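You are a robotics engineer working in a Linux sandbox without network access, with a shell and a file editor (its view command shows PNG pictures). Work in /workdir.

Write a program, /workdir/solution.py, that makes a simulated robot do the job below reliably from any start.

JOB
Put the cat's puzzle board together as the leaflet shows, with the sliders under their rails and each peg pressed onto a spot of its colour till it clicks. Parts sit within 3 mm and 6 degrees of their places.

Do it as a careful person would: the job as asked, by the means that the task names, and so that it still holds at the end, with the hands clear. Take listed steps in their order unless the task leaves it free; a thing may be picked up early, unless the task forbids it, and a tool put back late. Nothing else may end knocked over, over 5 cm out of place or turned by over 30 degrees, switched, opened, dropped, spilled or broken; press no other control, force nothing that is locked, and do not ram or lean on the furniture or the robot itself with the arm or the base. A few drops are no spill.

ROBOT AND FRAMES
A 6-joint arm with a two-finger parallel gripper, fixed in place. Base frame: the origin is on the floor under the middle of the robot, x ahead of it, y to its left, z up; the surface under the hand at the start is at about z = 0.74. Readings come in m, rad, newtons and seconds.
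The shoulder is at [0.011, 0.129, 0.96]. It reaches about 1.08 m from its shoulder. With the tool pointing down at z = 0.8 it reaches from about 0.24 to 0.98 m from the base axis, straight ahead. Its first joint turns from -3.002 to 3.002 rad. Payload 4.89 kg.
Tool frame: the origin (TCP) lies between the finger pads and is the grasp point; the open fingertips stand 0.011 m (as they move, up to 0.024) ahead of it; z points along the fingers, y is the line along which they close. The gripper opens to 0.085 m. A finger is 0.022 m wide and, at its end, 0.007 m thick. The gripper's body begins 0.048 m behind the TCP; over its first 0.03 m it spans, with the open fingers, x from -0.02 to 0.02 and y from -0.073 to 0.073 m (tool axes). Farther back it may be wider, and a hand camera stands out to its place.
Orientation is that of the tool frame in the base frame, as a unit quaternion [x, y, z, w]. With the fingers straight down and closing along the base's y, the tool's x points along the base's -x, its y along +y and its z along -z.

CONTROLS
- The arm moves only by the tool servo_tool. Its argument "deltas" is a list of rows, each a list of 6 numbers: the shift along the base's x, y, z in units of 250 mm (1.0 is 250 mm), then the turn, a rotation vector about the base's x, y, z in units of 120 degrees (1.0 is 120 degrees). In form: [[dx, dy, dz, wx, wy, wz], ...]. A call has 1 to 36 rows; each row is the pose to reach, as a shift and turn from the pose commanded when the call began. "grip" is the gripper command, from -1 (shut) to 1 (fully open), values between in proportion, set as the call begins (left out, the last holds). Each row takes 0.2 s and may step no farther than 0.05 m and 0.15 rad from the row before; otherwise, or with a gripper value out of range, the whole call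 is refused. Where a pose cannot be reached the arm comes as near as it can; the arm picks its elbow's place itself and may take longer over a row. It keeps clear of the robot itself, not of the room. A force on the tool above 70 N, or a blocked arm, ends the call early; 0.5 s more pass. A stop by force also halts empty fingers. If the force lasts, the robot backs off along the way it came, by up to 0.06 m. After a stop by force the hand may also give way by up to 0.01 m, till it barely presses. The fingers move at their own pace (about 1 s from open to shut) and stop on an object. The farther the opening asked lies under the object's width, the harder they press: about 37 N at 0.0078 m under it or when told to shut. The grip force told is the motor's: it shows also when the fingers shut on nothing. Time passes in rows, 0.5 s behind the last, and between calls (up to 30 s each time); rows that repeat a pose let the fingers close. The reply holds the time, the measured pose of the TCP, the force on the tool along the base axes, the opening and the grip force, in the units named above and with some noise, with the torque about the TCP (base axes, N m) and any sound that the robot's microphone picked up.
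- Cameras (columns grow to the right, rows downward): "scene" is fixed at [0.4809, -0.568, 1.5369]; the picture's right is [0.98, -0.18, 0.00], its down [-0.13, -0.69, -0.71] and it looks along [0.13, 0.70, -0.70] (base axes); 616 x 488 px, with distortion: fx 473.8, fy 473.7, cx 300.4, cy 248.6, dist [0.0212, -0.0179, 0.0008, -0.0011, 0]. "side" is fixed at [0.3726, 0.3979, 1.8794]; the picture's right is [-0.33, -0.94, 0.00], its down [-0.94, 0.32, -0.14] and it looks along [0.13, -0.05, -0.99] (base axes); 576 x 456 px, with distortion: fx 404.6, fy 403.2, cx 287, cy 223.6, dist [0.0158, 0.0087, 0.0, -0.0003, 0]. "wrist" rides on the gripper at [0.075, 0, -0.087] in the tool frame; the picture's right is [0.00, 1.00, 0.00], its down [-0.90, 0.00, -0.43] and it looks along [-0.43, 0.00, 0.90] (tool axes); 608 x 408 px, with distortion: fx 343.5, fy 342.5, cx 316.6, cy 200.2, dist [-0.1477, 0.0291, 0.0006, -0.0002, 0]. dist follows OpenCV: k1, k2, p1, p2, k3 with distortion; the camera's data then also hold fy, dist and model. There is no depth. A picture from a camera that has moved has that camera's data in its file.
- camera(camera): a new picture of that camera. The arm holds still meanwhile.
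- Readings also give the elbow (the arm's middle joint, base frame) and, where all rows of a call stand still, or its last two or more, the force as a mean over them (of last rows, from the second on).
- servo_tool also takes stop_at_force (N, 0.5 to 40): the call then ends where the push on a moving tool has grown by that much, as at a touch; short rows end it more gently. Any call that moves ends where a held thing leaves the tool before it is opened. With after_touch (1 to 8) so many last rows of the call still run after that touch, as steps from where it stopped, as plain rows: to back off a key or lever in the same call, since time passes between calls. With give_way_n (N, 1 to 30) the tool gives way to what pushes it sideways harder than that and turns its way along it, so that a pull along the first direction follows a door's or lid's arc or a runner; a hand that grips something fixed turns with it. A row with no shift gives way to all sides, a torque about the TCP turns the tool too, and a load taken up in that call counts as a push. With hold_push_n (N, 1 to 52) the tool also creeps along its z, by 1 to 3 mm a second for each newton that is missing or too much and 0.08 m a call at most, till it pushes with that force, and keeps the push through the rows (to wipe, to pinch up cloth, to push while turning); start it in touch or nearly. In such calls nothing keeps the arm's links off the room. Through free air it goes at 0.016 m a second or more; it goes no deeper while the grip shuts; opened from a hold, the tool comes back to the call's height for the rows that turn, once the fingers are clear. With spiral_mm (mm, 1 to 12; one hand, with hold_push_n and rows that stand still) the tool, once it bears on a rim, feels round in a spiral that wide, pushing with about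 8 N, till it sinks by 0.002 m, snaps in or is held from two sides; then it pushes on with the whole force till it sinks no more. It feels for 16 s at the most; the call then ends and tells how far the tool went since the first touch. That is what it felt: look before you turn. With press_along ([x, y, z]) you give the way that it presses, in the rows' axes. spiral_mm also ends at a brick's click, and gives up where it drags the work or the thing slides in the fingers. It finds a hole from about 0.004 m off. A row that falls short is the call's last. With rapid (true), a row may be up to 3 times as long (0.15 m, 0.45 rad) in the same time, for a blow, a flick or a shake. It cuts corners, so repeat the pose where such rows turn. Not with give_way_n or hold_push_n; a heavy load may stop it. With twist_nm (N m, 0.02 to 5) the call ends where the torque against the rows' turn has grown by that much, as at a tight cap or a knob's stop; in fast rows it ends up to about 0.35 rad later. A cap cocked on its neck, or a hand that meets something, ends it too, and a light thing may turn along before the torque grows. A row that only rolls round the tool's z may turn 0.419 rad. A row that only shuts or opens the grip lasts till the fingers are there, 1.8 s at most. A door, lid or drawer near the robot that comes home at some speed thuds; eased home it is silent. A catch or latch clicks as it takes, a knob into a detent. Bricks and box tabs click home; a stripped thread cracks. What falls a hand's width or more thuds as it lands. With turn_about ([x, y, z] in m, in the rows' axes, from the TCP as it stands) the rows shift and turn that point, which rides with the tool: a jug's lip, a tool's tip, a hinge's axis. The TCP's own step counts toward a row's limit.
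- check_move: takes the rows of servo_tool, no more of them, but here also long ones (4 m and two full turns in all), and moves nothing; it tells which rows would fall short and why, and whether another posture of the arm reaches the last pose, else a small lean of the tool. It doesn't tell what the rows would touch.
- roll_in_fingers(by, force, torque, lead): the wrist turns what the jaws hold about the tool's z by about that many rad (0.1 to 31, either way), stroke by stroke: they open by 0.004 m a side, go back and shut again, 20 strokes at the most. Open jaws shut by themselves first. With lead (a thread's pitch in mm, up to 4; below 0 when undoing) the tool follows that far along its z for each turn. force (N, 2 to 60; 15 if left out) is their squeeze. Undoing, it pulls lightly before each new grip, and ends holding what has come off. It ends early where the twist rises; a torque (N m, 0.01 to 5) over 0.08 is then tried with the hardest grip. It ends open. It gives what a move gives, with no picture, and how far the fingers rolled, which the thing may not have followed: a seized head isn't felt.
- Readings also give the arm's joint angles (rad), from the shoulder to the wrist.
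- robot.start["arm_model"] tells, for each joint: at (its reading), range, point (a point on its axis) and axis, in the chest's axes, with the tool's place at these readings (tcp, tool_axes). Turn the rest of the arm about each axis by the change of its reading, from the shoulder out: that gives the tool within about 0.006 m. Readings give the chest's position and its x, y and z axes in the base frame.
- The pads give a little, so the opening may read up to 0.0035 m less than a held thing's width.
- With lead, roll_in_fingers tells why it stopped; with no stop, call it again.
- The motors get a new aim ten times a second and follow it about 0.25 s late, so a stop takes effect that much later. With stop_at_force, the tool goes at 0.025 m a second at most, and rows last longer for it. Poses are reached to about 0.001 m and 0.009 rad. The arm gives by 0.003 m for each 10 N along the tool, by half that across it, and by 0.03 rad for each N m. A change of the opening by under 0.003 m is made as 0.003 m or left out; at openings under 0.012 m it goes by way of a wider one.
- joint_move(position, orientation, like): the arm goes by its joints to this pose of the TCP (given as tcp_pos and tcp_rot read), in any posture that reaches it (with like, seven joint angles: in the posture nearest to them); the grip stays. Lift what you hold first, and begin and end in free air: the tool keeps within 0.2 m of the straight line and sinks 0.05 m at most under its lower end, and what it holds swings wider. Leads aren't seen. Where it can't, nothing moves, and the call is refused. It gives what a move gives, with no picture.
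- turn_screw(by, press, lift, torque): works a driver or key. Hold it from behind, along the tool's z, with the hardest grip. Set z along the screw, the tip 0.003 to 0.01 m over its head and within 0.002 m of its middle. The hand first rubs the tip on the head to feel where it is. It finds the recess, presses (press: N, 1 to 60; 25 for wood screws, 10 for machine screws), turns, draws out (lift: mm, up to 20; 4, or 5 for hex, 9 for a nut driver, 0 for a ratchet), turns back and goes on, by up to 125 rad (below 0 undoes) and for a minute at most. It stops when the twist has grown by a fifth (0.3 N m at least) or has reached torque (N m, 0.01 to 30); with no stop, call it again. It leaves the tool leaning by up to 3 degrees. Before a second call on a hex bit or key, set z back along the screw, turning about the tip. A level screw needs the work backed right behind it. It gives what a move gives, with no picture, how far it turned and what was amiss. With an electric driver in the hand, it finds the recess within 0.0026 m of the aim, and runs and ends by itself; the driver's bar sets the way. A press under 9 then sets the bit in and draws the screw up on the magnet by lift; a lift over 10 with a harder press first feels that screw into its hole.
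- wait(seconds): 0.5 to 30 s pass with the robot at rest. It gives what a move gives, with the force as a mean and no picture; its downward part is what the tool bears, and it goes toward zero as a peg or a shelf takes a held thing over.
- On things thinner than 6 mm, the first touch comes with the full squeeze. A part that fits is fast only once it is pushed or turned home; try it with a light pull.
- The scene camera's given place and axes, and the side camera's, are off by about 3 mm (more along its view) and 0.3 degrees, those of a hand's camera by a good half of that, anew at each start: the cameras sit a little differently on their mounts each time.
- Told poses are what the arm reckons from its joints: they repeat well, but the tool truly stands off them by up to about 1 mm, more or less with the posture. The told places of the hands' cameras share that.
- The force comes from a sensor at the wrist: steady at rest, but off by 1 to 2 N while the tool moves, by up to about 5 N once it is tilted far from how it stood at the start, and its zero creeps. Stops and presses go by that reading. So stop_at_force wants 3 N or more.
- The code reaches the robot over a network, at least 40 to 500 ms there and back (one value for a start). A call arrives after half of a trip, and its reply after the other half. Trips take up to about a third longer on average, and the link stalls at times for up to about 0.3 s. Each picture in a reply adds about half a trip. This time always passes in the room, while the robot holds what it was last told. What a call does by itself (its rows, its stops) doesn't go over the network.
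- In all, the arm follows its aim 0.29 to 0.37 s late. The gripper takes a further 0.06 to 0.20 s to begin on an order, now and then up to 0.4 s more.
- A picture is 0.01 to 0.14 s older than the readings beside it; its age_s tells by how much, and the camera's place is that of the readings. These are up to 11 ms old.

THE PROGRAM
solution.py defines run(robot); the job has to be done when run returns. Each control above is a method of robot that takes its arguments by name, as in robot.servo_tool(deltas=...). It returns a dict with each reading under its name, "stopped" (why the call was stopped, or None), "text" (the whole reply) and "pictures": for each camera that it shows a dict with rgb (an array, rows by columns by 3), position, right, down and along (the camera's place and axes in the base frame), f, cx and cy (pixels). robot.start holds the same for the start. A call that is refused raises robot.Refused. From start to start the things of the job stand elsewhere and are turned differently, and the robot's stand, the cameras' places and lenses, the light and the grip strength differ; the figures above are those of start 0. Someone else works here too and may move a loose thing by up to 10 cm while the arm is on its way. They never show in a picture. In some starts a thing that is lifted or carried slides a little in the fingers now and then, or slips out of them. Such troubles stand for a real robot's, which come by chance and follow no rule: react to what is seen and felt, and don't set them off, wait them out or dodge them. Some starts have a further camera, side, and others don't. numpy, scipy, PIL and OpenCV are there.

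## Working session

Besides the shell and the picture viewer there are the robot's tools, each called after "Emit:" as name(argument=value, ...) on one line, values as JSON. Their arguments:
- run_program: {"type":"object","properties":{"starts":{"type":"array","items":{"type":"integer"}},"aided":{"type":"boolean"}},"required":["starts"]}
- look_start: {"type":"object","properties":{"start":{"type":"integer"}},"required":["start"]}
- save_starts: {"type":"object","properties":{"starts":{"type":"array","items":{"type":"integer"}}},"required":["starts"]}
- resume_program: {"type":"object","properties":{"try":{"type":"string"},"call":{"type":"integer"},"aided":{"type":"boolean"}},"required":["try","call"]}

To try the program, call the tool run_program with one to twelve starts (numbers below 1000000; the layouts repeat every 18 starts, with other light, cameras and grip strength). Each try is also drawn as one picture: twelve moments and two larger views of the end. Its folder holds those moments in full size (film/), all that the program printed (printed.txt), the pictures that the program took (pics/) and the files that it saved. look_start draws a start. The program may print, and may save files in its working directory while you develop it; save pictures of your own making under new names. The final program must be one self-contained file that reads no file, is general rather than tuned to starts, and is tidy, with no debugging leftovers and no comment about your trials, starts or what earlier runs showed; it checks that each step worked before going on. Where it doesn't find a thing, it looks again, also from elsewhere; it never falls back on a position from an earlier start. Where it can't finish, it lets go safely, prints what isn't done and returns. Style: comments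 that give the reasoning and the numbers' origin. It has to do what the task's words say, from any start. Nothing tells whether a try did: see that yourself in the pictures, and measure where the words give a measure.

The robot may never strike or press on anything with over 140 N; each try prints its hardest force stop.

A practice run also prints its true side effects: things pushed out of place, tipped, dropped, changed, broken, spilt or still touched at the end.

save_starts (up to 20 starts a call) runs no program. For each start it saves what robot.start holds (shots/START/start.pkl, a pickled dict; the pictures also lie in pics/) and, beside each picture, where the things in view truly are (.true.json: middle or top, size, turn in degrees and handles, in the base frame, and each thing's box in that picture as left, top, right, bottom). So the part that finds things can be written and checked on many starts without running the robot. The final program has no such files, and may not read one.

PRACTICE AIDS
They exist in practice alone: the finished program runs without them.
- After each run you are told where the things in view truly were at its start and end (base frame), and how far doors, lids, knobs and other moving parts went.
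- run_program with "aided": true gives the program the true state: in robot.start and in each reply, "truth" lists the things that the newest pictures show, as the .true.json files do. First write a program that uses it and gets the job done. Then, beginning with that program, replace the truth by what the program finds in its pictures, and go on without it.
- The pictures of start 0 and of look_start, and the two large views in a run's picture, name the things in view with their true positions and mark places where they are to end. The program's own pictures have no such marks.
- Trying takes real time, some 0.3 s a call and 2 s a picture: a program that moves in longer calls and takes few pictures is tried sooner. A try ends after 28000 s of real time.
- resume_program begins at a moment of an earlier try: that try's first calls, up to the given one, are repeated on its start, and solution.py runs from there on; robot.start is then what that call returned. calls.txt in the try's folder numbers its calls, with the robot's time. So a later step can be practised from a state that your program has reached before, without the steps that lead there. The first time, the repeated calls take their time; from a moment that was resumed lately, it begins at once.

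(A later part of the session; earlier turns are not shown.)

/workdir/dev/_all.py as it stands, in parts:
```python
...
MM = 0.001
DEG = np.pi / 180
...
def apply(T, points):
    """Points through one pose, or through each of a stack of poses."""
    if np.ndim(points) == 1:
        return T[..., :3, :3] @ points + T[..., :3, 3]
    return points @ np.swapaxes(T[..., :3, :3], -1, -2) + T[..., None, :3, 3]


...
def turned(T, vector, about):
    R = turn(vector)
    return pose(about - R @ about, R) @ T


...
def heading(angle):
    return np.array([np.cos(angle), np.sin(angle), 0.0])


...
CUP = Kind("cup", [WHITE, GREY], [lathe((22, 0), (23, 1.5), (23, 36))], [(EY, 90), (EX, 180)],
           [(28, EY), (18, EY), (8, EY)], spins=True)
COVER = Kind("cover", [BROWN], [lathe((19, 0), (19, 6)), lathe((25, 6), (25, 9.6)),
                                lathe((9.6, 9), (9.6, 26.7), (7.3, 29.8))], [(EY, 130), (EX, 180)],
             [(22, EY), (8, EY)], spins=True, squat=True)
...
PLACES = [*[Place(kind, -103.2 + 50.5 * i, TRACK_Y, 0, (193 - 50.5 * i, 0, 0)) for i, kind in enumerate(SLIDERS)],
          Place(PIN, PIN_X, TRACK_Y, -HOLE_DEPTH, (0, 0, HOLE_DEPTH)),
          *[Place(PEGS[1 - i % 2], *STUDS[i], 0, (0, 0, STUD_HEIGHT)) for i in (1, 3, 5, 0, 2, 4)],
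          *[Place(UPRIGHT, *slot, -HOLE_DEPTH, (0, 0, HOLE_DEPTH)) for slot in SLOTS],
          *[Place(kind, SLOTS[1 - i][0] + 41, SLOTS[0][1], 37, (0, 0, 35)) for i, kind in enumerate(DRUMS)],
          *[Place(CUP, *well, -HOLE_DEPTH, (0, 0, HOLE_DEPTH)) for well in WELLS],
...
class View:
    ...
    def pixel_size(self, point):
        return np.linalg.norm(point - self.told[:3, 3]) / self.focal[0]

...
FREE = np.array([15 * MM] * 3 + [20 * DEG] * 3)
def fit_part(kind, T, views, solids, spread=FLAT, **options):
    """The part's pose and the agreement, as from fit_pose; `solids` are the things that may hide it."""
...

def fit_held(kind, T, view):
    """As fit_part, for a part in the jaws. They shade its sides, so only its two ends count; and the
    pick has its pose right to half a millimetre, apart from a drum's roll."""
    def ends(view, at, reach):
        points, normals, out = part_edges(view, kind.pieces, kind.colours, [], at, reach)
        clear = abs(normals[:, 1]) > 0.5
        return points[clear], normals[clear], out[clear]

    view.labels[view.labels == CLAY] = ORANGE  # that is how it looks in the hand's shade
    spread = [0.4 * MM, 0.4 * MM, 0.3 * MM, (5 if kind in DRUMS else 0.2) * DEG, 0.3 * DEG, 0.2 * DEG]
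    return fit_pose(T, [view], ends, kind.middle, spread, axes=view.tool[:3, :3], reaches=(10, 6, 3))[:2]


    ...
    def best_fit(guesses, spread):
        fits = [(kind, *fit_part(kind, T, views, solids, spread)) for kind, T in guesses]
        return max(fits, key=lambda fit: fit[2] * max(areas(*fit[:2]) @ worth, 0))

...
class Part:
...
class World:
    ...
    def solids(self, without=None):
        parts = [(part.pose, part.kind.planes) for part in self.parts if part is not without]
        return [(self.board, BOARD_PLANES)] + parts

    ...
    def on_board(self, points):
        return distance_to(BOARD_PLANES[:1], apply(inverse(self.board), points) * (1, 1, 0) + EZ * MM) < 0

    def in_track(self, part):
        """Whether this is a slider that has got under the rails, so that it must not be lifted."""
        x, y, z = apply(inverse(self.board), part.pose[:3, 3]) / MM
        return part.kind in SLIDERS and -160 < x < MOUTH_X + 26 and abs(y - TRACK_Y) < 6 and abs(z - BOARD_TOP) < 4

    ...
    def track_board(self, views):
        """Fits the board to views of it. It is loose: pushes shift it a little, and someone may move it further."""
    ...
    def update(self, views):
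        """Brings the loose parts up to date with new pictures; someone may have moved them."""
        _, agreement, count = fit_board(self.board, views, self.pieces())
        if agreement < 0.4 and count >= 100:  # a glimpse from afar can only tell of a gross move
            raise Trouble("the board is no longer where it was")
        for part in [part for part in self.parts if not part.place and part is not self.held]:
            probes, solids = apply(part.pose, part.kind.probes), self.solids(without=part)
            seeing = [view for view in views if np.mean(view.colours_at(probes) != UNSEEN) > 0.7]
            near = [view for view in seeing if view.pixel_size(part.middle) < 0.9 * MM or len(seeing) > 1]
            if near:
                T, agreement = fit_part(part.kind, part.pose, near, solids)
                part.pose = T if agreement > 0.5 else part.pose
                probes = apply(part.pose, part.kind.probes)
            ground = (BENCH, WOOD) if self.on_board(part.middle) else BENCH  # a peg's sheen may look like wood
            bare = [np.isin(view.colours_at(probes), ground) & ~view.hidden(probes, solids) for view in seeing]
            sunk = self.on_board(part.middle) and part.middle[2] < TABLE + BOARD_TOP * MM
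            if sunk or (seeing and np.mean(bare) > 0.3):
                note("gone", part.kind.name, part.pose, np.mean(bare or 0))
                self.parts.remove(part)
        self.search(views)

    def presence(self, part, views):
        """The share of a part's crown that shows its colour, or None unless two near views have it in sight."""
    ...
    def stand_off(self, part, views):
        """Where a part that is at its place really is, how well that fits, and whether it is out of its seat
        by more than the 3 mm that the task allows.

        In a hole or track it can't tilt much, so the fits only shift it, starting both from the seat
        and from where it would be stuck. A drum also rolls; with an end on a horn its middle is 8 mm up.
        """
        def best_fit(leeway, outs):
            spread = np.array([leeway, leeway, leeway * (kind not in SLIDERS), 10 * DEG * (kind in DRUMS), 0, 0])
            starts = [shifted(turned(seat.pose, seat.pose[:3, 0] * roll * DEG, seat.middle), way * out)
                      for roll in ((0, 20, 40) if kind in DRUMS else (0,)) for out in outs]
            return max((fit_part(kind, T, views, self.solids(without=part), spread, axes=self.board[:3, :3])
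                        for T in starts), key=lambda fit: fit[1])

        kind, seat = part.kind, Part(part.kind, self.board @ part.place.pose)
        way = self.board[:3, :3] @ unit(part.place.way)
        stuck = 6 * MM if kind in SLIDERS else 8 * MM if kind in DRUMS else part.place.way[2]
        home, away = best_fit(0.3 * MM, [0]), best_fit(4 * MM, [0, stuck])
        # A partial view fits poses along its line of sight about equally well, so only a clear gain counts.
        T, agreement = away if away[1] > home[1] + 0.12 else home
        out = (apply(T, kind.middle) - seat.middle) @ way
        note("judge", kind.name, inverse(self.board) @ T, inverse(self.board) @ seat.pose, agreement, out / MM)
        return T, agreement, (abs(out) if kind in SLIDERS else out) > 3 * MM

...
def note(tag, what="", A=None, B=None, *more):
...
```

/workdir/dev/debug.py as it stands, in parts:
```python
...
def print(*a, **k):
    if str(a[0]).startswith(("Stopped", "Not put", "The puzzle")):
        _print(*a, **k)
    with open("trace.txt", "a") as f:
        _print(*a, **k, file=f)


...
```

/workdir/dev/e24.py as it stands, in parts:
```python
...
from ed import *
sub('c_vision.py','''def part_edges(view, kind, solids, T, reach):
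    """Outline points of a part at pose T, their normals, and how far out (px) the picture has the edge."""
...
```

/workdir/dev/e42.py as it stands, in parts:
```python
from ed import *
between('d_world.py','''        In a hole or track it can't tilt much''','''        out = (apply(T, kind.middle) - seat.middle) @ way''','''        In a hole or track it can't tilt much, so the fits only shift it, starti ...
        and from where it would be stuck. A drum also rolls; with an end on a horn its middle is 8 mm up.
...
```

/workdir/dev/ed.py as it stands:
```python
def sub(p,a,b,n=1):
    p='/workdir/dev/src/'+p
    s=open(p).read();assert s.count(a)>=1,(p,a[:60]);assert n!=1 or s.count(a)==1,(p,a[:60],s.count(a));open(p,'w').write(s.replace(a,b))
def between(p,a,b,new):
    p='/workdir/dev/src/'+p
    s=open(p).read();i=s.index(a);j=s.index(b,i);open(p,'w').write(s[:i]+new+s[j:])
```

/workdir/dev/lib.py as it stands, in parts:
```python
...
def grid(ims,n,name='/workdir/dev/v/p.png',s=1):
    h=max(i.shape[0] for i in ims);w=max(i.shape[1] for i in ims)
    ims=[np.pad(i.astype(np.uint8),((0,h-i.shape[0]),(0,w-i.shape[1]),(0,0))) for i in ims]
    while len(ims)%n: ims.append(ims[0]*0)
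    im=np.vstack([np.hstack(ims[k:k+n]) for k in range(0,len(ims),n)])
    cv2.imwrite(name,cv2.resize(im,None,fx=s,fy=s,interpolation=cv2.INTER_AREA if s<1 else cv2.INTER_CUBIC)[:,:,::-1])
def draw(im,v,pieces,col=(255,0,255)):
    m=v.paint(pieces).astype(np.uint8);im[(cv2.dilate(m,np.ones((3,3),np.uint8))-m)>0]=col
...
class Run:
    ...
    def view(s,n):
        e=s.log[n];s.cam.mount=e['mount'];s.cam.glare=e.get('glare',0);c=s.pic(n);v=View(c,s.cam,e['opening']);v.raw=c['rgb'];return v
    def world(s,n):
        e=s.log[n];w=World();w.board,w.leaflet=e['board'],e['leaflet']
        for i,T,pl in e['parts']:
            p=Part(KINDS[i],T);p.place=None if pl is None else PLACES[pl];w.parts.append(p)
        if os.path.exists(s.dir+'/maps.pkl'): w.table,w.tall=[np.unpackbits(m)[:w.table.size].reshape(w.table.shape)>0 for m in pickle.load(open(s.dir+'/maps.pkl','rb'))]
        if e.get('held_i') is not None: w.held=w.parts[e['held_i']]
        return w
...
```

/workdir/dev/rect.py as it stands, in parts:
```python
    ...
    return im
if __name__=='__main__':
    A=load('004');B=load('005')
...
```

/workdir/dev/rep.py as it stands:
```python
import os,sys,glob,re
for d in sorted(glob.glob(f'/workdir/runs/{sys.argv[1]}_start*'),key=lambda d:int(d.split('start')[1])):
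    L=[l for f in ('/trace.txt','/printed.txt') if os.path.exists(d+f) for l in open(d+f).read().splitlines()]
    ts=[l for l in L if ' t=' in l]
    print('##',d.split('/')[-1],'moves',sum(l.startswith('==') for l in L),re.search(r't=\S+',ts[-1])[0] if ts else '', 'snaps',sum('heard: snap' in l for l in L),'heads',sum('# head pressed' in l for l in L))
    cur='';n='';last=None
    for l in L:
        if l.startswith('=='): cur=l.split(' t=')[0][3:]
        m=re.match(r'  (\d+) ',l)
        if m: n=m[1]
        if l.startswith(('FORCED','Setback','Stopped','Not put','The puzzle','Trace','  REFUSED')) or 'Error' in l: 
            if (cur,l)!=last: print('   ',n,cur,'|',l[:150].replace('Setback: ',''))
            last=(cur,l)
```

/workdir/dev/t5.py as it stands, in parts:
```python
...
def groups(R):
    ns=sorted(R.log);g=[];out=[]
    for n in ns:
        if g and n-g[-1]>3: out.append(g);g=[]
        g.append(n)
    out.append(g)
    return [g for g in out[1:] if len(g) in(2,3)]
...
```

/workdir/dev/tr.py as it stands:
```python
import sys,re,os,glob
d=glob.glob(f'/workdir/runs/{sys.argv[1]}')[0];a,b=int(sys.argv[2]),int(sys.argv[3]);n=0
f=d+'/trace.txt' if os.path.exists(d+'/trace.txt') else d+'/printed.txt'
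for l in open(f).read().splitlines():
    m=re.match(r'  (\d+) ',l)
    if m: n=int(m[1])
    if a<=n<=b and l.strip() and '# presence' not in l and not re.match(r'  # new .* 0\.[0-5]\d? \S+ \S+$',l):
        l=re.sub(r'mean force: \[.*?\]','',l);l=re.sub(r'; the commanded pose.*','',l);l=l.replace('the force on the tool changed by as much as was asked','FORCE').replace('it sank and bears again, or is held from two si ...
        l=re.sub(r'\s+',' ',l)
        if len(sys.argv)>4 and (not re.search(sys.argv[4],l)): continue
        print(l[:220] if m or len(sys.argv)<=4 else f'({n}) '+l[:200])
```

```bash
cd /workdir/dev; python rep.py 041 | cut -c1-130
```

```text
## 041_start100 moves 39 t=1688.0 snaps 6 heads 0
    51 yellow slider | the jaws didn't get the yellow slider
    364 orange peg | FORCED DROP orange peg on table
    367 orange peg | the held thing left the tool
    491 upright | the upright doesn't find its way in
    561 purple drum | stopped in row 2: the held thing left the tool; the commanded pose is now the measured one
    583 purple drum | FORCED DROP purple drum on table
    586 purple drum | the held thing left the tool
    587 purple drum | stopped in row 3: the held thing left the tool; the commanded pose is now the measured one
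    673 cup | FORCED DROP cup on board
    676 cup | the held thing left the tool
    697 cup | stopped in row 3: the held thing left the tool; the commanded pose is now the measured one
    719 cup | FORCED DROP cup on board
    722 cup | the held thing left the tool
    781 cover | stopped in row 6: the held thing left the tool; the commanded pose is now the measured one
    843 cover | The puzzle is put together.
## 041_start101 moves 2 t=753.6 snaps 0 heads 0
    52 yellow slider | FORCED DROP yellow slider on table
    55 yellow slider | the held thing left the tool
    81 yellow slider | no yellow slider can be found
    372 yellow slider | Stopped: too many setbacks
    373 yellow slider | Not put in: yellow slider, blue slider, stop pin, teal peg, teal peg, teal peg, orange peg, orange peg, or
    373 yellow slider | Stopped: too many setbacks
    373 yellow slider | Not put in: yellow slider, blue slider, stop pin, teal peg, teal peg, teal peg, orange peg, orange peg, or
## 041_start102 moves 38 t=1642.9 snaps 6 heads 0
    29 red slider | FORCED DROP red slider on table
    32 red slider | the held thing left the tool
    68 red slider | stopped in row 2: the held thing left the tool; the commanded pose is now the measured one
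    385 orange peg | FORCED DROP orange peg on table
    388 orange peg | the held thing left the tool
    426 orange peg | stopped in row 7: the held thing left the tool; the commanded pose is now the measured one
    434 orange peg | stopped in row 19: the held thing left the tool; the commanded pose is now the measured one
    514 orange peg | FORCED DROP orange peg on table
    517 orange peg | the held thing left the tool
    659 purple drum | FORCED DROP purple drum on board
    662 purple drum | the held thing left the tool
    807 cover | The puzzle is put together.
## 041_start103 moves 33 t=1279.7 snaps 6 heads 1
    530 cup | FORCED DROP cup on board
    533 cup | the held thing left the tool
    555 cover | FORCED DROP cover on table
    558 cover | the held thing left the tool
    581 cover | FORCED DROP cover on board
    584 cover | the held thing left the tool
    628 cover | FORCED DROP cover on board
    631 cover | the held thing left the tool
    663 cover | the cover is no longer where it was
    707 cover | The puzzle is put together.
## 041_start104 moves 35 t=1372.0 snaps 6 heads 0
    52 yellow slider | FORCED DROP yellow slider on board
    55 yellow slider | the held thing left the tool
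    101 blue slider | FORCED DROP blue slider on table
    104 blue slider | the held thing left the tool
    318 orange peg | FORCED DROP orange peg on table
    321 orange peg | the held thing left the tool
    397 orange peg | FORCED DROP orange peg on table
    400 orange peg | the held thing left the tool
    729 cover | The puzzle is put together.
## 041_start105 moves 32 t=1273.5 snaps 6 heads 0
    55 red slider | FORCED DROP red slider on board
    58 red slider | the held thing left the tool
    147 stop pin | FORCED DROP stop pin on board
    150 stop pin | the held thing left the tool
    499 purple drum | FORCED DROP purple drum on board
    502 purple drum | the held thing left the tool
    523 purple drum | stopped in row 2: the held thing left the tool; the commanded pose is now the measured one
    546 purple drum | FORCED DROP purple drum on table
    549 purple drum | the held thing left the tool
    708 cover | The puzzle is put together.
## 041_start106 moves 39 t=1492.3 snaps 6 heads 0
    383 upright | FORCED DROP upright on table
    386 upright | the held thing left the tool
    526 cup | FORCED DROP cup on table
    529 cup | the held thing left the tool
    561 cup | the cup is no longer where it was
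    614 cup | FORCED DROP cup on board
    617 cup | the held thing left the tool
    639 cup | FORCED DROP cup on board
    642 cup | the held thing left the tool
    663 cup | the jaws didn't get the cup
    680 cup | the cup is no longer where it was
    717 cup | the jaws didn't get the cup
    735 cup | the fingers met something on the way to the cup
    773 cup | the cup doesn't sit in its place
    793 cup | the jaws didn't get the cup
    806 cup | Stopped: too many setbacks
    807 cup | Not put in: cup, cover, cover
    807 cup | Stopped: too many setbacks
    807 cup | Not put in: cup, cover, cover
## 041_start107 moves 20 t=1035.4 snaps 5 heads 0
    28 red slider | FORCED DROP red slider on table
    31 red slider | the held thing left the tool
    300 orange peg | stopped in row 5: the held thing left the tool; the commanded pose is now the measured one
    322 orange peg | stopped in row 1: the held thing left the tool; the commanded pose is now the measured one
    360 orange peg | FORCED DROP orange peg on board
    363 orange peg | the held thing left the tool
    431 orange peg | no orange peg can be got at
    587 orange peg | Stopped: too many setbacks
    588 orange peg | Not put in: orange peg, upright, upright, upright, purple drum, green drum, cup, cup, cover, cover
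    588 orange peg | Stopped: too many setbacks
    588 orange peg | Not put in: orange peg, upright, upright, upright, purple drum, green drum, cup, cup, cover, cover
## 041_start108 moves 31 t=1195.5 snaps 6 heads 0
    463 purple drum | FORCED DROP purple drum on table
    466 purple drum | the held thing left the tool
    529 cup | FORCED DROP cup on board
    532 cup | the held thing left the tool
    653 cover | The puzzle is put together.
## 041_start109 moves 26 t=1235.0 snaps 6 heads 0
    95 stop pin | FORCED DROP stop pin on table
    98 stop pin | the held thing left the tool
    157 teal peg | FORCED DROP teal peg on table
    160 teal peg | the held thing left the tool
    527 purple drum | FORCED DROP purple drum on board
    530 purple drum | the held thing left the tool
    543 purple drum | no purple drum can be got at
    686 purple drum | Stopped: too many setbacks
    687 purple drum | Not put in: purple drum, green drum, cup, cup, cover, cover
    687 purple drum | Stopped: too many setbacks
    687 purple drum | Not put in: purple drum, green drum, cup, cup, cover, cover
```

```bash
cd /workdir/dev; python tr.py 041_start101 40 66 | cut -c1-170; cat > shw.py <<'E'
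from lib import *
R=Run(sys.argv[1]); ims=[]
for n in map(int,sys.argv[2].split(',')):
    n=min(R.log,key=lambda k:abs(k-n)); v=R.view(n); im=v.raw.copy()
    nx=[k for k in sorted(R.log) if k>n]; w=R.world(int(sys.argv[3]) if len(sys.argv)>3 else n)
    for p in w.parts:
        if not p.place and p is not w.held and w.on_board(p.middle): draw(im,v,p.pieces)
    cv2.putText(im,f"{n}",(5,20),0,0.7,(255,0,0),2); ims.append(im)
grid(ims,3,s=0.85)
E
python tr.py 041_start107 355 440 '==|Setback|new orange.* (0\.[6-9]|1\.0)|picture' | cut -c1-150;  python tr.py 041_start109 525 545 '==|Setback|new purple|picture' | cut -c1-150
```

```text
 40 t=99.0 rows 2 p=[772.5 157.8 861.1] F=[-0.4, -0.5, 0.0] o=84.8/0.0 
 41 picture
 42 t=103.3 rows 15 {grip: 1.0} p=[771.7 147.9 861.3] F=[0.0, -0.2, -0.4] o=85.3/0.0 
 43 picture
 # board d=[-0.5 0.6 0. ] r=[ 0. 0. -0.] 0.99 368.0
 # judge red slider d=[0.6 0. 0. ] r=[0. 0. 0.] 0.7 0.57
== yellow slider t=103.3 call 43 cost 0.3 w 19 tilt 0>0 last True at [670. 37. 740.]
 44 t=109.1 rows 15 {grip: 1.0} p=[670.3 36.8 851.3] F=[-0.5, -0.5, -0.5] o=84.8/0.0 
 45 t=110.4 rows 2 p=[670.4 36.9 847.1] F=[0.1, 0.1, 0.0] o=84.8/0.1 
 46 picture
 # mouth 0
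 # mouth 0
 # pick yellow slider d=[0.4 0.1 0. ] r=[0. 0. 0.2]
 47 t=112.7 rows 1 {grip: -0.32} p=[670.4 36.9 847.1] F=[-0.2, -0.3, 0.0] o=28.8/0.1 
 48 t=114.0 rows 2 p=[670.7 36.8 796. ] F=[-0.4, 0.0, 0.4] o=28.8/0.1 
 49 t=115.6 rows 4 {saf: 7} p=[670.5 36.9 777.8] F=[0.0, -0.4, -0.2] o=28.8/0.1 
 50 t=117.3 rows 1 {grip: -1.0} p=[670.5 36.9 778. ] F=[-0.3, -0.5, 0.4] o=18.0/38.2 
 51 t=118.6 rows 2 p=[670.5 36.7 813.4] F=[0.0, -0.7, -0.8] o=18.0/38.1 
 52 t=120.5 rows 5 p=[736.6 -10.6 854.8] F=[-0.4, -0.6, -0.7] o=18.0/37.7 
FORCED DROP yellow slider on table
 KEYS [stopped, text, time, tcp_pos, tcp_rot, ft_force, mean force, wrist_torque, opening, finger_force, joint angles, elbow, "joints allow a turn about the tools z of", 
 53 t=122.1 rows 2 {grip: -0.44} p=[736.7 -10.5 855. ] F=[-0.5, -0.5, -1.1] o=24.4/0.0 | heard: thud
 54 t=123.4 rows 2 p=[736.7 -10.5 855. ] F=[-1.0, -0.3, -1.1] o=24.4/0.1 
 55 t=124.8 rows 1 {grip: -1} p=[736.7 -10.5 855. ] F=[-0.8, -0.4, -0.9] o=0.0/30.9 
Setback: the held thing left the tool
 56 t=126.7 rows 5 p=[736.4 -10.4 940. ] F=[-0.6, -0.3, -1.0] o=0.0/30.2 
 57 t=130.2 rows 13 {grip: 1.0} p=[816.7 109. 942.1] F=[-0.9, -0.5, -0.1] o=84.8/0.1 
 58 picture
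 59 t=134.3 rows 14 {grip: 1.0} p=[780.7 31.8 942. ] F=[0.0, -0.1, -0.4] o=85.3/0.0 
 60 picture
 61 t=138.3 rows 13 {grip: 1.0} p=[853.1 -11.1 942. ] F=[-0.5, -0.5, -0.1] o=85.3/0.1 
 62 picture
 # board d=[-0.1 0. 0. ] r=[ 0. 0. -0.1] 0.98 972.0
 63 t=140.7 rows 5 {grip: 1.0} p=[749.8 -72.4 941.7] F=[-0.3, 0.1, -0.1] o=84.8/0.0 
 64 picture
 65 t=144.6 rows 13 {grip: 1.0} p=[676.5 -28.6 942.3] F=[0.1, -0.4, -0.4] o=85.3/0.0 
 66 picture
(363) Setback: the held thing left the tool
 366 picture
 368 picture
 370 picture
 372 picture
 374 picture
 376 picture
(376)  # new orange peg at [ 638.6 -120.9 756.7] tilt 69 0.95 0.79 1.0
(376) == orange peg t=670.0 call 376 cost 5.1 w 22 tilt 4>4 last False at [ 740. -435. 752.]
 380 picture
 388 picture
(391) == orange peg t=700.1 call 391 cost 3.0 w 22 tilt 44>50 last False at [ 586. -310. 752.]
 395 picture
 403 picture
(406) == orange peg t=726.7 call 406 cost 0.1 w 21 tilt 0>0 last True at [ 610. -334. 740.]
 410 picture
 419 picture
 429 picture
 431 picture
(431) Setback: no orange peg can be got at
 434 picture
 436 picture
 438 picture
 440 picture
(530) Setback: the held thing left the tool
 533 picture
 535 picture
 537 picture
 539 picture
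 541 picture
 543 picture
(543)  # new purple drum at [778.7 206.1 775.9] tilt 4 0.8 0.96 1.0
(543) Setback: no purple drum can be got at
```

```bash
cd /workdir/dev; python shw.py 041_start107 431,434,436,438 431; cp v/p.png v/a.png; python shw.py 041_start109 539,541,543 546; cp v/p.png v/b.png; python shw.py 041_start106 649,655,662,680,716,734,772,780,790; cp v/p.png v/c.png; python - <<'E'
import cv2,numpy as np
a,b=cv2.imread('/workdir/dev/v/a.png'),cv2.imread('/workdir/dev/v/b.png')
cv2.imwrite('/workdir/dev/v/a.png',np.vstack([a[:a.shape[0]//2],b]))
E
python tr.py 041_start106 639 807 '==|Setback|new cup.* (0\.[6-9]\d*|1\.0) \S+ 1.0$|judge cup|mouth -?[1-9]|gone|pick|grip: -0.[0-9]' | cut -c1-140
```

```text
(642) Setback: the held thing left the tool
(649)  # judge cup d=[ 0.3 -0.2 0.5] r=[ 0. 0. -0.] 0.45 0.51
(649)  # mouth 2
(649)  # judge cup d=[-0.5 -0.4 0.1] r=[ 0. 0. -0.] 0.9 0.08
(649)  # mouth -2
(655)  # mouth 1
(655)  # judge cup d=[-0.2 -0.4 -0.1] r=[ 0. 0. -0.] 0.93 -0.13
(655)  # mouth -3
(655) == cup t=1188.4 call 655 cost 0.2 w 46 tilt 0>0 last True at [880. 46. 747.]
(658)  # mouth -1
(658)  # pick cup d=[0. 0. 0.] r=[0. 0. 0.]
 662 t=1204.0 rows 1 {grip: -0.01} p=[880.9 45.6 791. ] F=[1.1, -0.2, 1.6] o=55.4/36.2 
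(663) Setback: the jaws didnt get the cup
(670)  # judge cup d=[-0.4 -0.2 -0. ] r=[ 0. 0. -0.] 0.91 -0.05
(670)  # mouth -2
(676)  # mouth 1
(676)  # judge cup d=[-0.3 -0.6 -0.1] r=[ 0. 0. -0.] 0.89 -0.14
(676)  # mouth -3
(676) == cup t=1228.3 call 676 cost 5.8 w 46 tilt 40>50 last False at [880. 46. 783.]
(680)  # mouth 1
(680) Setback: the cup is no longer where it was
(687)  # judge cup d=[-0.4 -0.3 -0.1] r=[ 0. 0. -0.] 0.96 -0.14
(687)  # mouth -2
(693)  # mouth -1
(693)  # judge cup d=[-0.2 -0.4 -0.4] r=[ 0. 0. -0.] 0.94 -0.44
(693)  # mouth -3
(693) == cup t=1266.3 call 693 cost 0.2 w 46 tilt 0>0 last True at [877. 46. 747.]
(695)  # mouth 1
(695) Setback: the cup is no longer where it was
(702)  # judge cup d=[-0.2 -0.3 -0.2] r=[0. 0. 0.] 0.9 -0.17
(702)  # mouth -2
(708)  # mouth -1
(708)  # judge cup d=[-0.3 -0.4 0. ] r=[ 0. 0. -0.] 0.92 0.03
(708)  # mouth -3
(708) == cup t=1293.3 call 708 cost 5.8 w 46 tilt 40>50 last False at [877. 46. 783.]
(712)  # mouth -1
(712)  # pick cup d=[0. 0. 0.] r=[0. 0. 0.]
 716 t=1313.4 rows 1 {grip: -0.01} p=[879.1 58.5 790.3] F=[-2.6, -1.3, 1.0] o=42.1/0.0 
(717) Setback: the jaws didnt get the cup
(724)  # judge cup d=[-0.2 -0.3 -0.1] r=[0. 0. 0.] 0.92 -0.09
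(724)  # mouth -2
(730)  # mouth 2
(730)  # judge cup d=[-0.2 -0.4 -0.2] r=[ 0. 0. -0.] 0.96 -0.18
(730)  # mouth -3
(730) == cup t=1337.8 call 730 cost 0.2 w 46 tilt 0>0 last True at [877. 46. 747.]
(732)  # pick cup d=[0. 0. 0.] r=[0. 0. 0.]
(735) Setback: the fingers met something on the way to the cup
(742)  # judge cup d=[-0.3 -0.3 -0.2] r=[0. 0. 0.] 0.9 -0.24
(742)  # mouth -2
(748)  # mouth -3
(748)  # judge cup d=[-0.2 -0.5 0. ] r=[ 0. 0. -0.] 0.96 0.0
(748)  # mouth -3
(748) == cup t=1370.0 call 748 cost 0.3 w 46 tilt 0>0 last True at [886. 45. 747.]
(750)  # mouth -1
(750)  # pick cup d=[-1.8 3.2 -0. ] r=[-0. -0. -0.]
 754 t=1382.4 rows 1 {grip: -0.01} p=[883.5 47.5 792.1] F=[-4.3, -0.6, 2.7] o=48.2/26.8 
(773)  # judge cup d=[1.9 2.2 7.6] r=[ 0. 0. -0.] 0.52 7.6
(773) Setback: the cup doesnt sit in its place
(780)  # judge cup d=[2.4 3.1 5.4] r=[ 0. 0. -0.] 0.73 5.43
(780)  # judge cup d=[-0.6 -0.2 -0.1] r=[ 0. 0. -0.] 0.94 -0.07
(780)  # mouth -2
(786)  # mouth -3
(786)  # judge cup d=[-0.4 -0.6 -0.2] r=[0. 0. 0.] 0.91 -0.21
(786)  # mouth -3
(786) == cup t=1449.6 call 786 cost 0.3 w 46 tilt 0>0 last True at [884. 50. 752.]
(788)  # mouth -1
(788)  # pick cup d=[-0.4 1.4 -0. ] r=[ 0. -0. -0.]
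 792 t=1461.3 rows 1 {grip: -0.01} p=[883. 50.9 797.2] F=[-1.7, -1.2, 0.7] o=49.0/32.0 
(793) Setback: the jaws didnt get the cup
(800)  # judge cup d=[-0.4 -0.3 0. ] r=[ 0. 0. -0.] 0.92 0.03
(800)  # mouth -1
(806)  # mouth -3
(806)  # judge cup d=[-0.2 -0.5 -0.1] r=[ 0. 0. -0.] 0.94 -0.09
(806)  # mouth -3
```

View /workdir/dev/v/a.png

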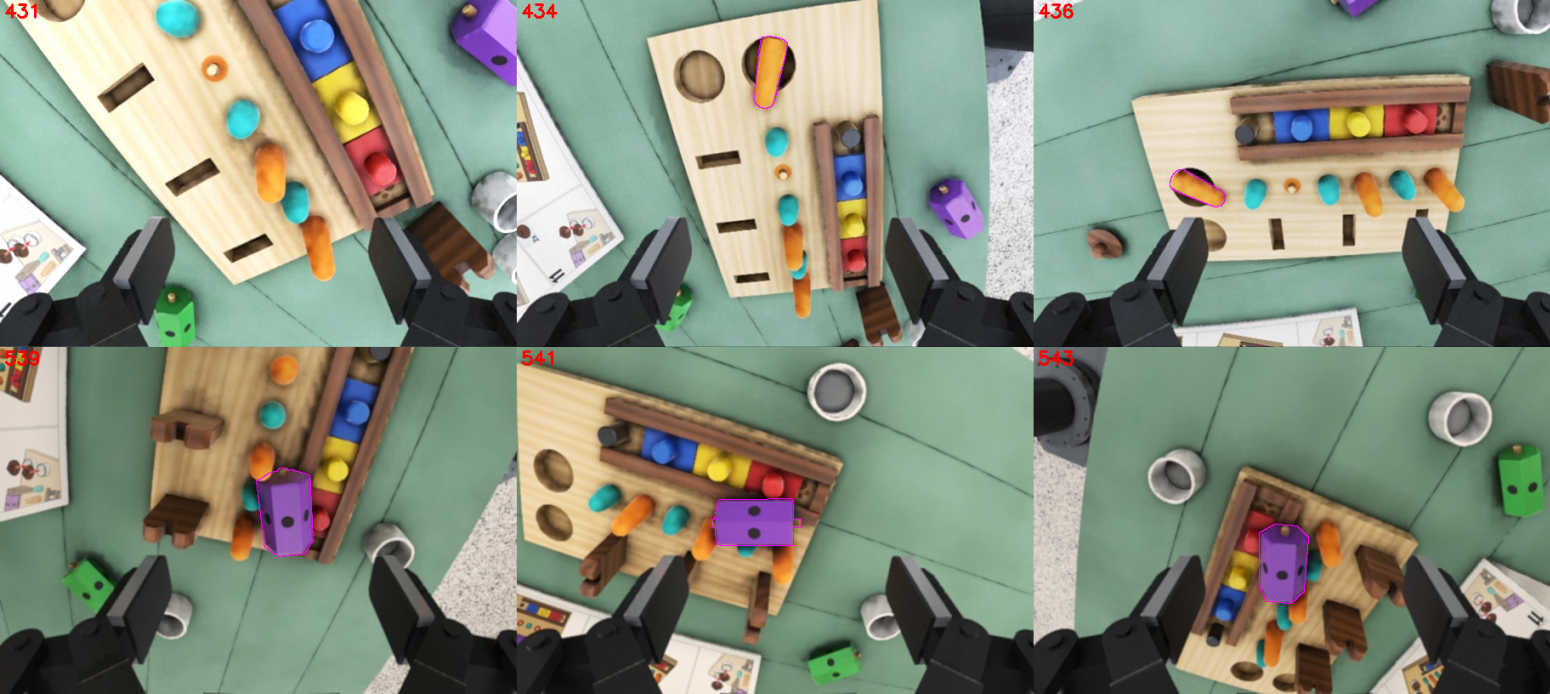

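View /workdir/dev/v/c.png

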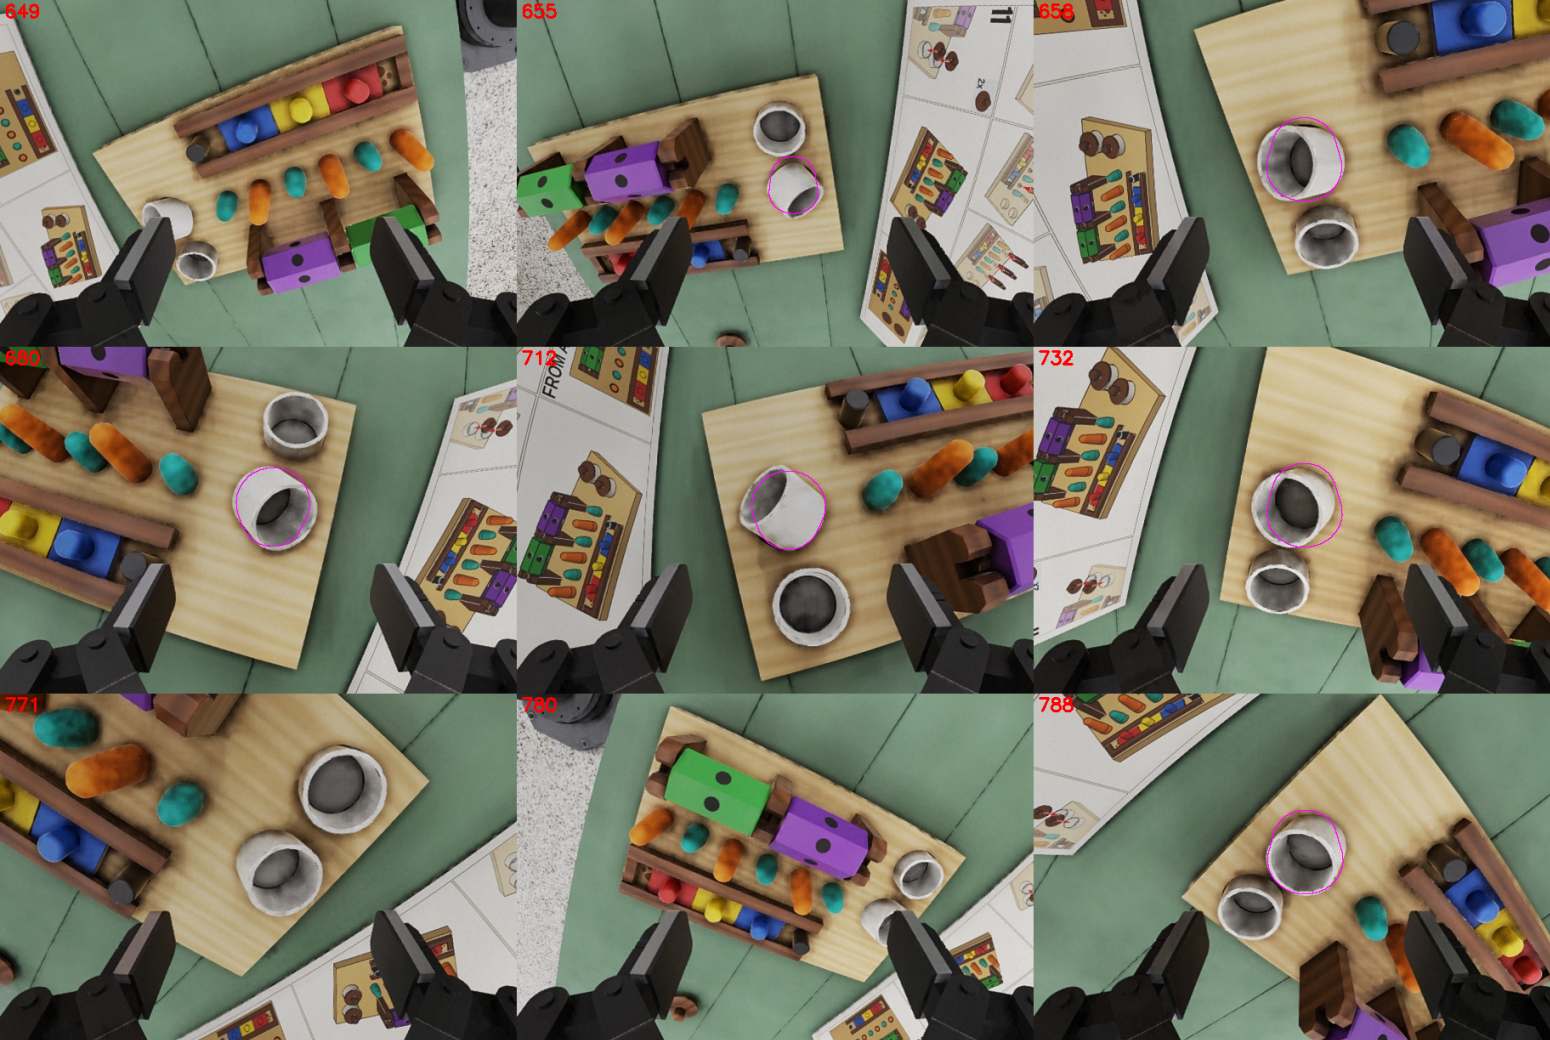

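```bash
cd /workdir/dev; cp -r src src_041; cat > e43.py <<'E'
from ed import *
sub('c_vision.py','''def fit_held(''','''def fit_leaning(kind, T, views, solids):
    """As fit_part, for a part that may have tipped by up to some 40 degrees; that takes views from several sides."""
    starts = [T] + [turned(T, heading(angle * DEG) * 25 * DEG, apply(T, kind.middle)) for angle in range(0, 360, 60)]
    fits = [fit_part(kind, fit_part(kind, start, views, solids, FREE)[0], views, solids, FREE) for start in starts]
    return max(fits, key=lambda fit: fit[1])


def better(plain, other):
    """Of two fits the plain one, unless the other is clearly better: more freedom always gains a little."""
    return other if other[1] > plain[1] + 0.12 else plain


def fit_held(''')
sub('d_world.py','''                T, agreement = fit_part(part.kind, part.pose, near, solids)
                part.pose''','''                T, agreement = fit = fit_part(part.kind, part.pose, near, solids)
                if len(near) > 1 and agreement < 0.8 and self.on_board(part.middle) and not self.in_track(part):
                    T, agreement = better(fit, fit_leaning(part.kind, T, near, solids))
                    note("leaning", part.kind.name, T, fit[1], agreement)
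                part.pose''')
between('d_world.py','''        home, away = best_fit(0.3''','''        out = (apply(T, kind.middle)''','''        home, away = best_fit(0.3 * MM, [0]), best_fit(4 * MM, [0, stuck])
        if kind in (CUP, COVER) and home[1] < 0.8:
            away = better(away, fit_leaning(kind, away[0], views, self.solids(without=part)))
        T, agreement = better(home, away)
''')
E
python e43.py; cat > c9.py <<'E'
"""replays all seat checks of cups and covers"""
from lib import *
import _all,re
from multiprocessing import Pool
def one(name):
    R=Run(name); ns=sorted(R.log); out=[]; n=0; groups=[]
    for l in open(R.dir+'/trace.txt'):
        m=re.match(r'  (\d+) picture',l)
        if m: n=int(m[1])
        if re.match(r'  # judge (cup|cover)',l) and n not in groups: groups.append(n)
    for n in groups:
        k=ns.index(n); views=[R.view(m) for m in ns[k-2:k+1]]; w=R.world(n)
        if views[-1].pixel_size(w.board[:3,3])<0.75*MM or R.log[ns[k-2]]['held']: views=views[1:]
        try: w.track_board(views)
        except Trouble: continue
        truth=[t for m in ns[k-2:k+1] for t in R.log[m]['truth'] or []]
        for place in PLACES[-4:]:
            p=next((p for p in w.parts if p.place is place),None)
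            new=p is None
            if new: p=Part(place.kind,w.board@place.pose,place); w.parts.append(p)
            vs=[v for v in views if v.pixel_size(p.middle)<1.2*MM]
            if (w.presence(p,vs) or 0)>0.55:
                T,a,o=w.stand_off(p,vs)
                ts=[t for t in truth if ('cover' in t['name'])==(p.kind is COVER) and 'cup' in t['name'] and np.linalg.norm(t['centre']-p.middle)<0.025]
                out.append(f"{name[4:]} {n} {p.kind.name} {'new' if new else 'set'} a={a:.2f} tilt={np.degrees(np.arccos(min(T[2,2],1))):.0f} dz={(apply(T,p.kind.middle)-p.middle)[2]/MM:.1f} out={o} true {[(t['centre'][2],t['tilt']) for t in ts[-1:]]}")
            if new: w.parts.remove(p)
    return out
if __name__=='__main__':
    for o in Pool(4).map(one,[d.split('/')[-1] for d in sorted(glob.glob('/workdir/runs/041_start*'))]): print(*o,sep='\n')
E
nproc; time python c9.py > c9.out; wc -l c9.out; grep -v "tilt=0 .*out=False true \[(0.7\(65\|91\), 0)\]" c9.out | grep -v "a=\(0\.[6-9]\|1\.0\).*tilt=0 .*out=False true \[\]"; grep cover c9.out | sed 's/.*a=//' | cut -c1-4 | sort | head -8 | tr '\n' ' '
```

```text
2
99 c9.out

start106 630 cup new a=0.67 tilt=1 dz=16.8 out=True true []
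start106 649 cup new a=0.90 tilt=42 dz=10.3 out=True true [(0.774, 40)]
start106 655 cup new a=0.90 tilt=41 dz=9.6 out=True true [(0.774, 40)]
start106 670 cup new a=0.93 tilt=49 dz=10.3 out=True true [(0.775, 49)]
start106 676 cup new a=0.96 tilt=50 dz=10.3 out=True true [(0.775, 49)]
start106 687 cup new a=0.97 tilt=51 dz=9.6 out=True true [(0.775, 49)]
start106 693 cup new a=0.92 tilt=51 dz=10.0 out=True true [(0.775, 49)]
start106 702 cup new a=0.96 tilt=49 dz=10.1 out=True true [(0.775, 49)]
start106 708 cup new a=0.98 tilt=51 dz=10.3 out=True true [(0.775, 49)]
start106 724 cup new a=0.97 tilt=18 dz=6.6 out=True true [(0.772, 21)]
start106 730 cup new a=0.96 tilt=21 dz=7.3 out=True true [(0.772, 21)]
start106 742 cup new a=0.95 tilt=22 dz=6.6 out=True true [(0.772, 23)]
start106 748 cup new a=0.98 tilt=21 dz=7.0 out=True true [(0.772, 23)]
start106 773 cup set a=0.99 tilt=16 dz=8.1 out=True true [(0.773, 16)]
start106 780 cup new a=0.97 tilt=16 dz=8.0 out=True true [(0.773, 16)]


0.48 0.51 0.51 0.54 0.55 0.56 0.57 0.58 
real	0m30.199s
user	0m46.668s
sys	0m0.721s
```

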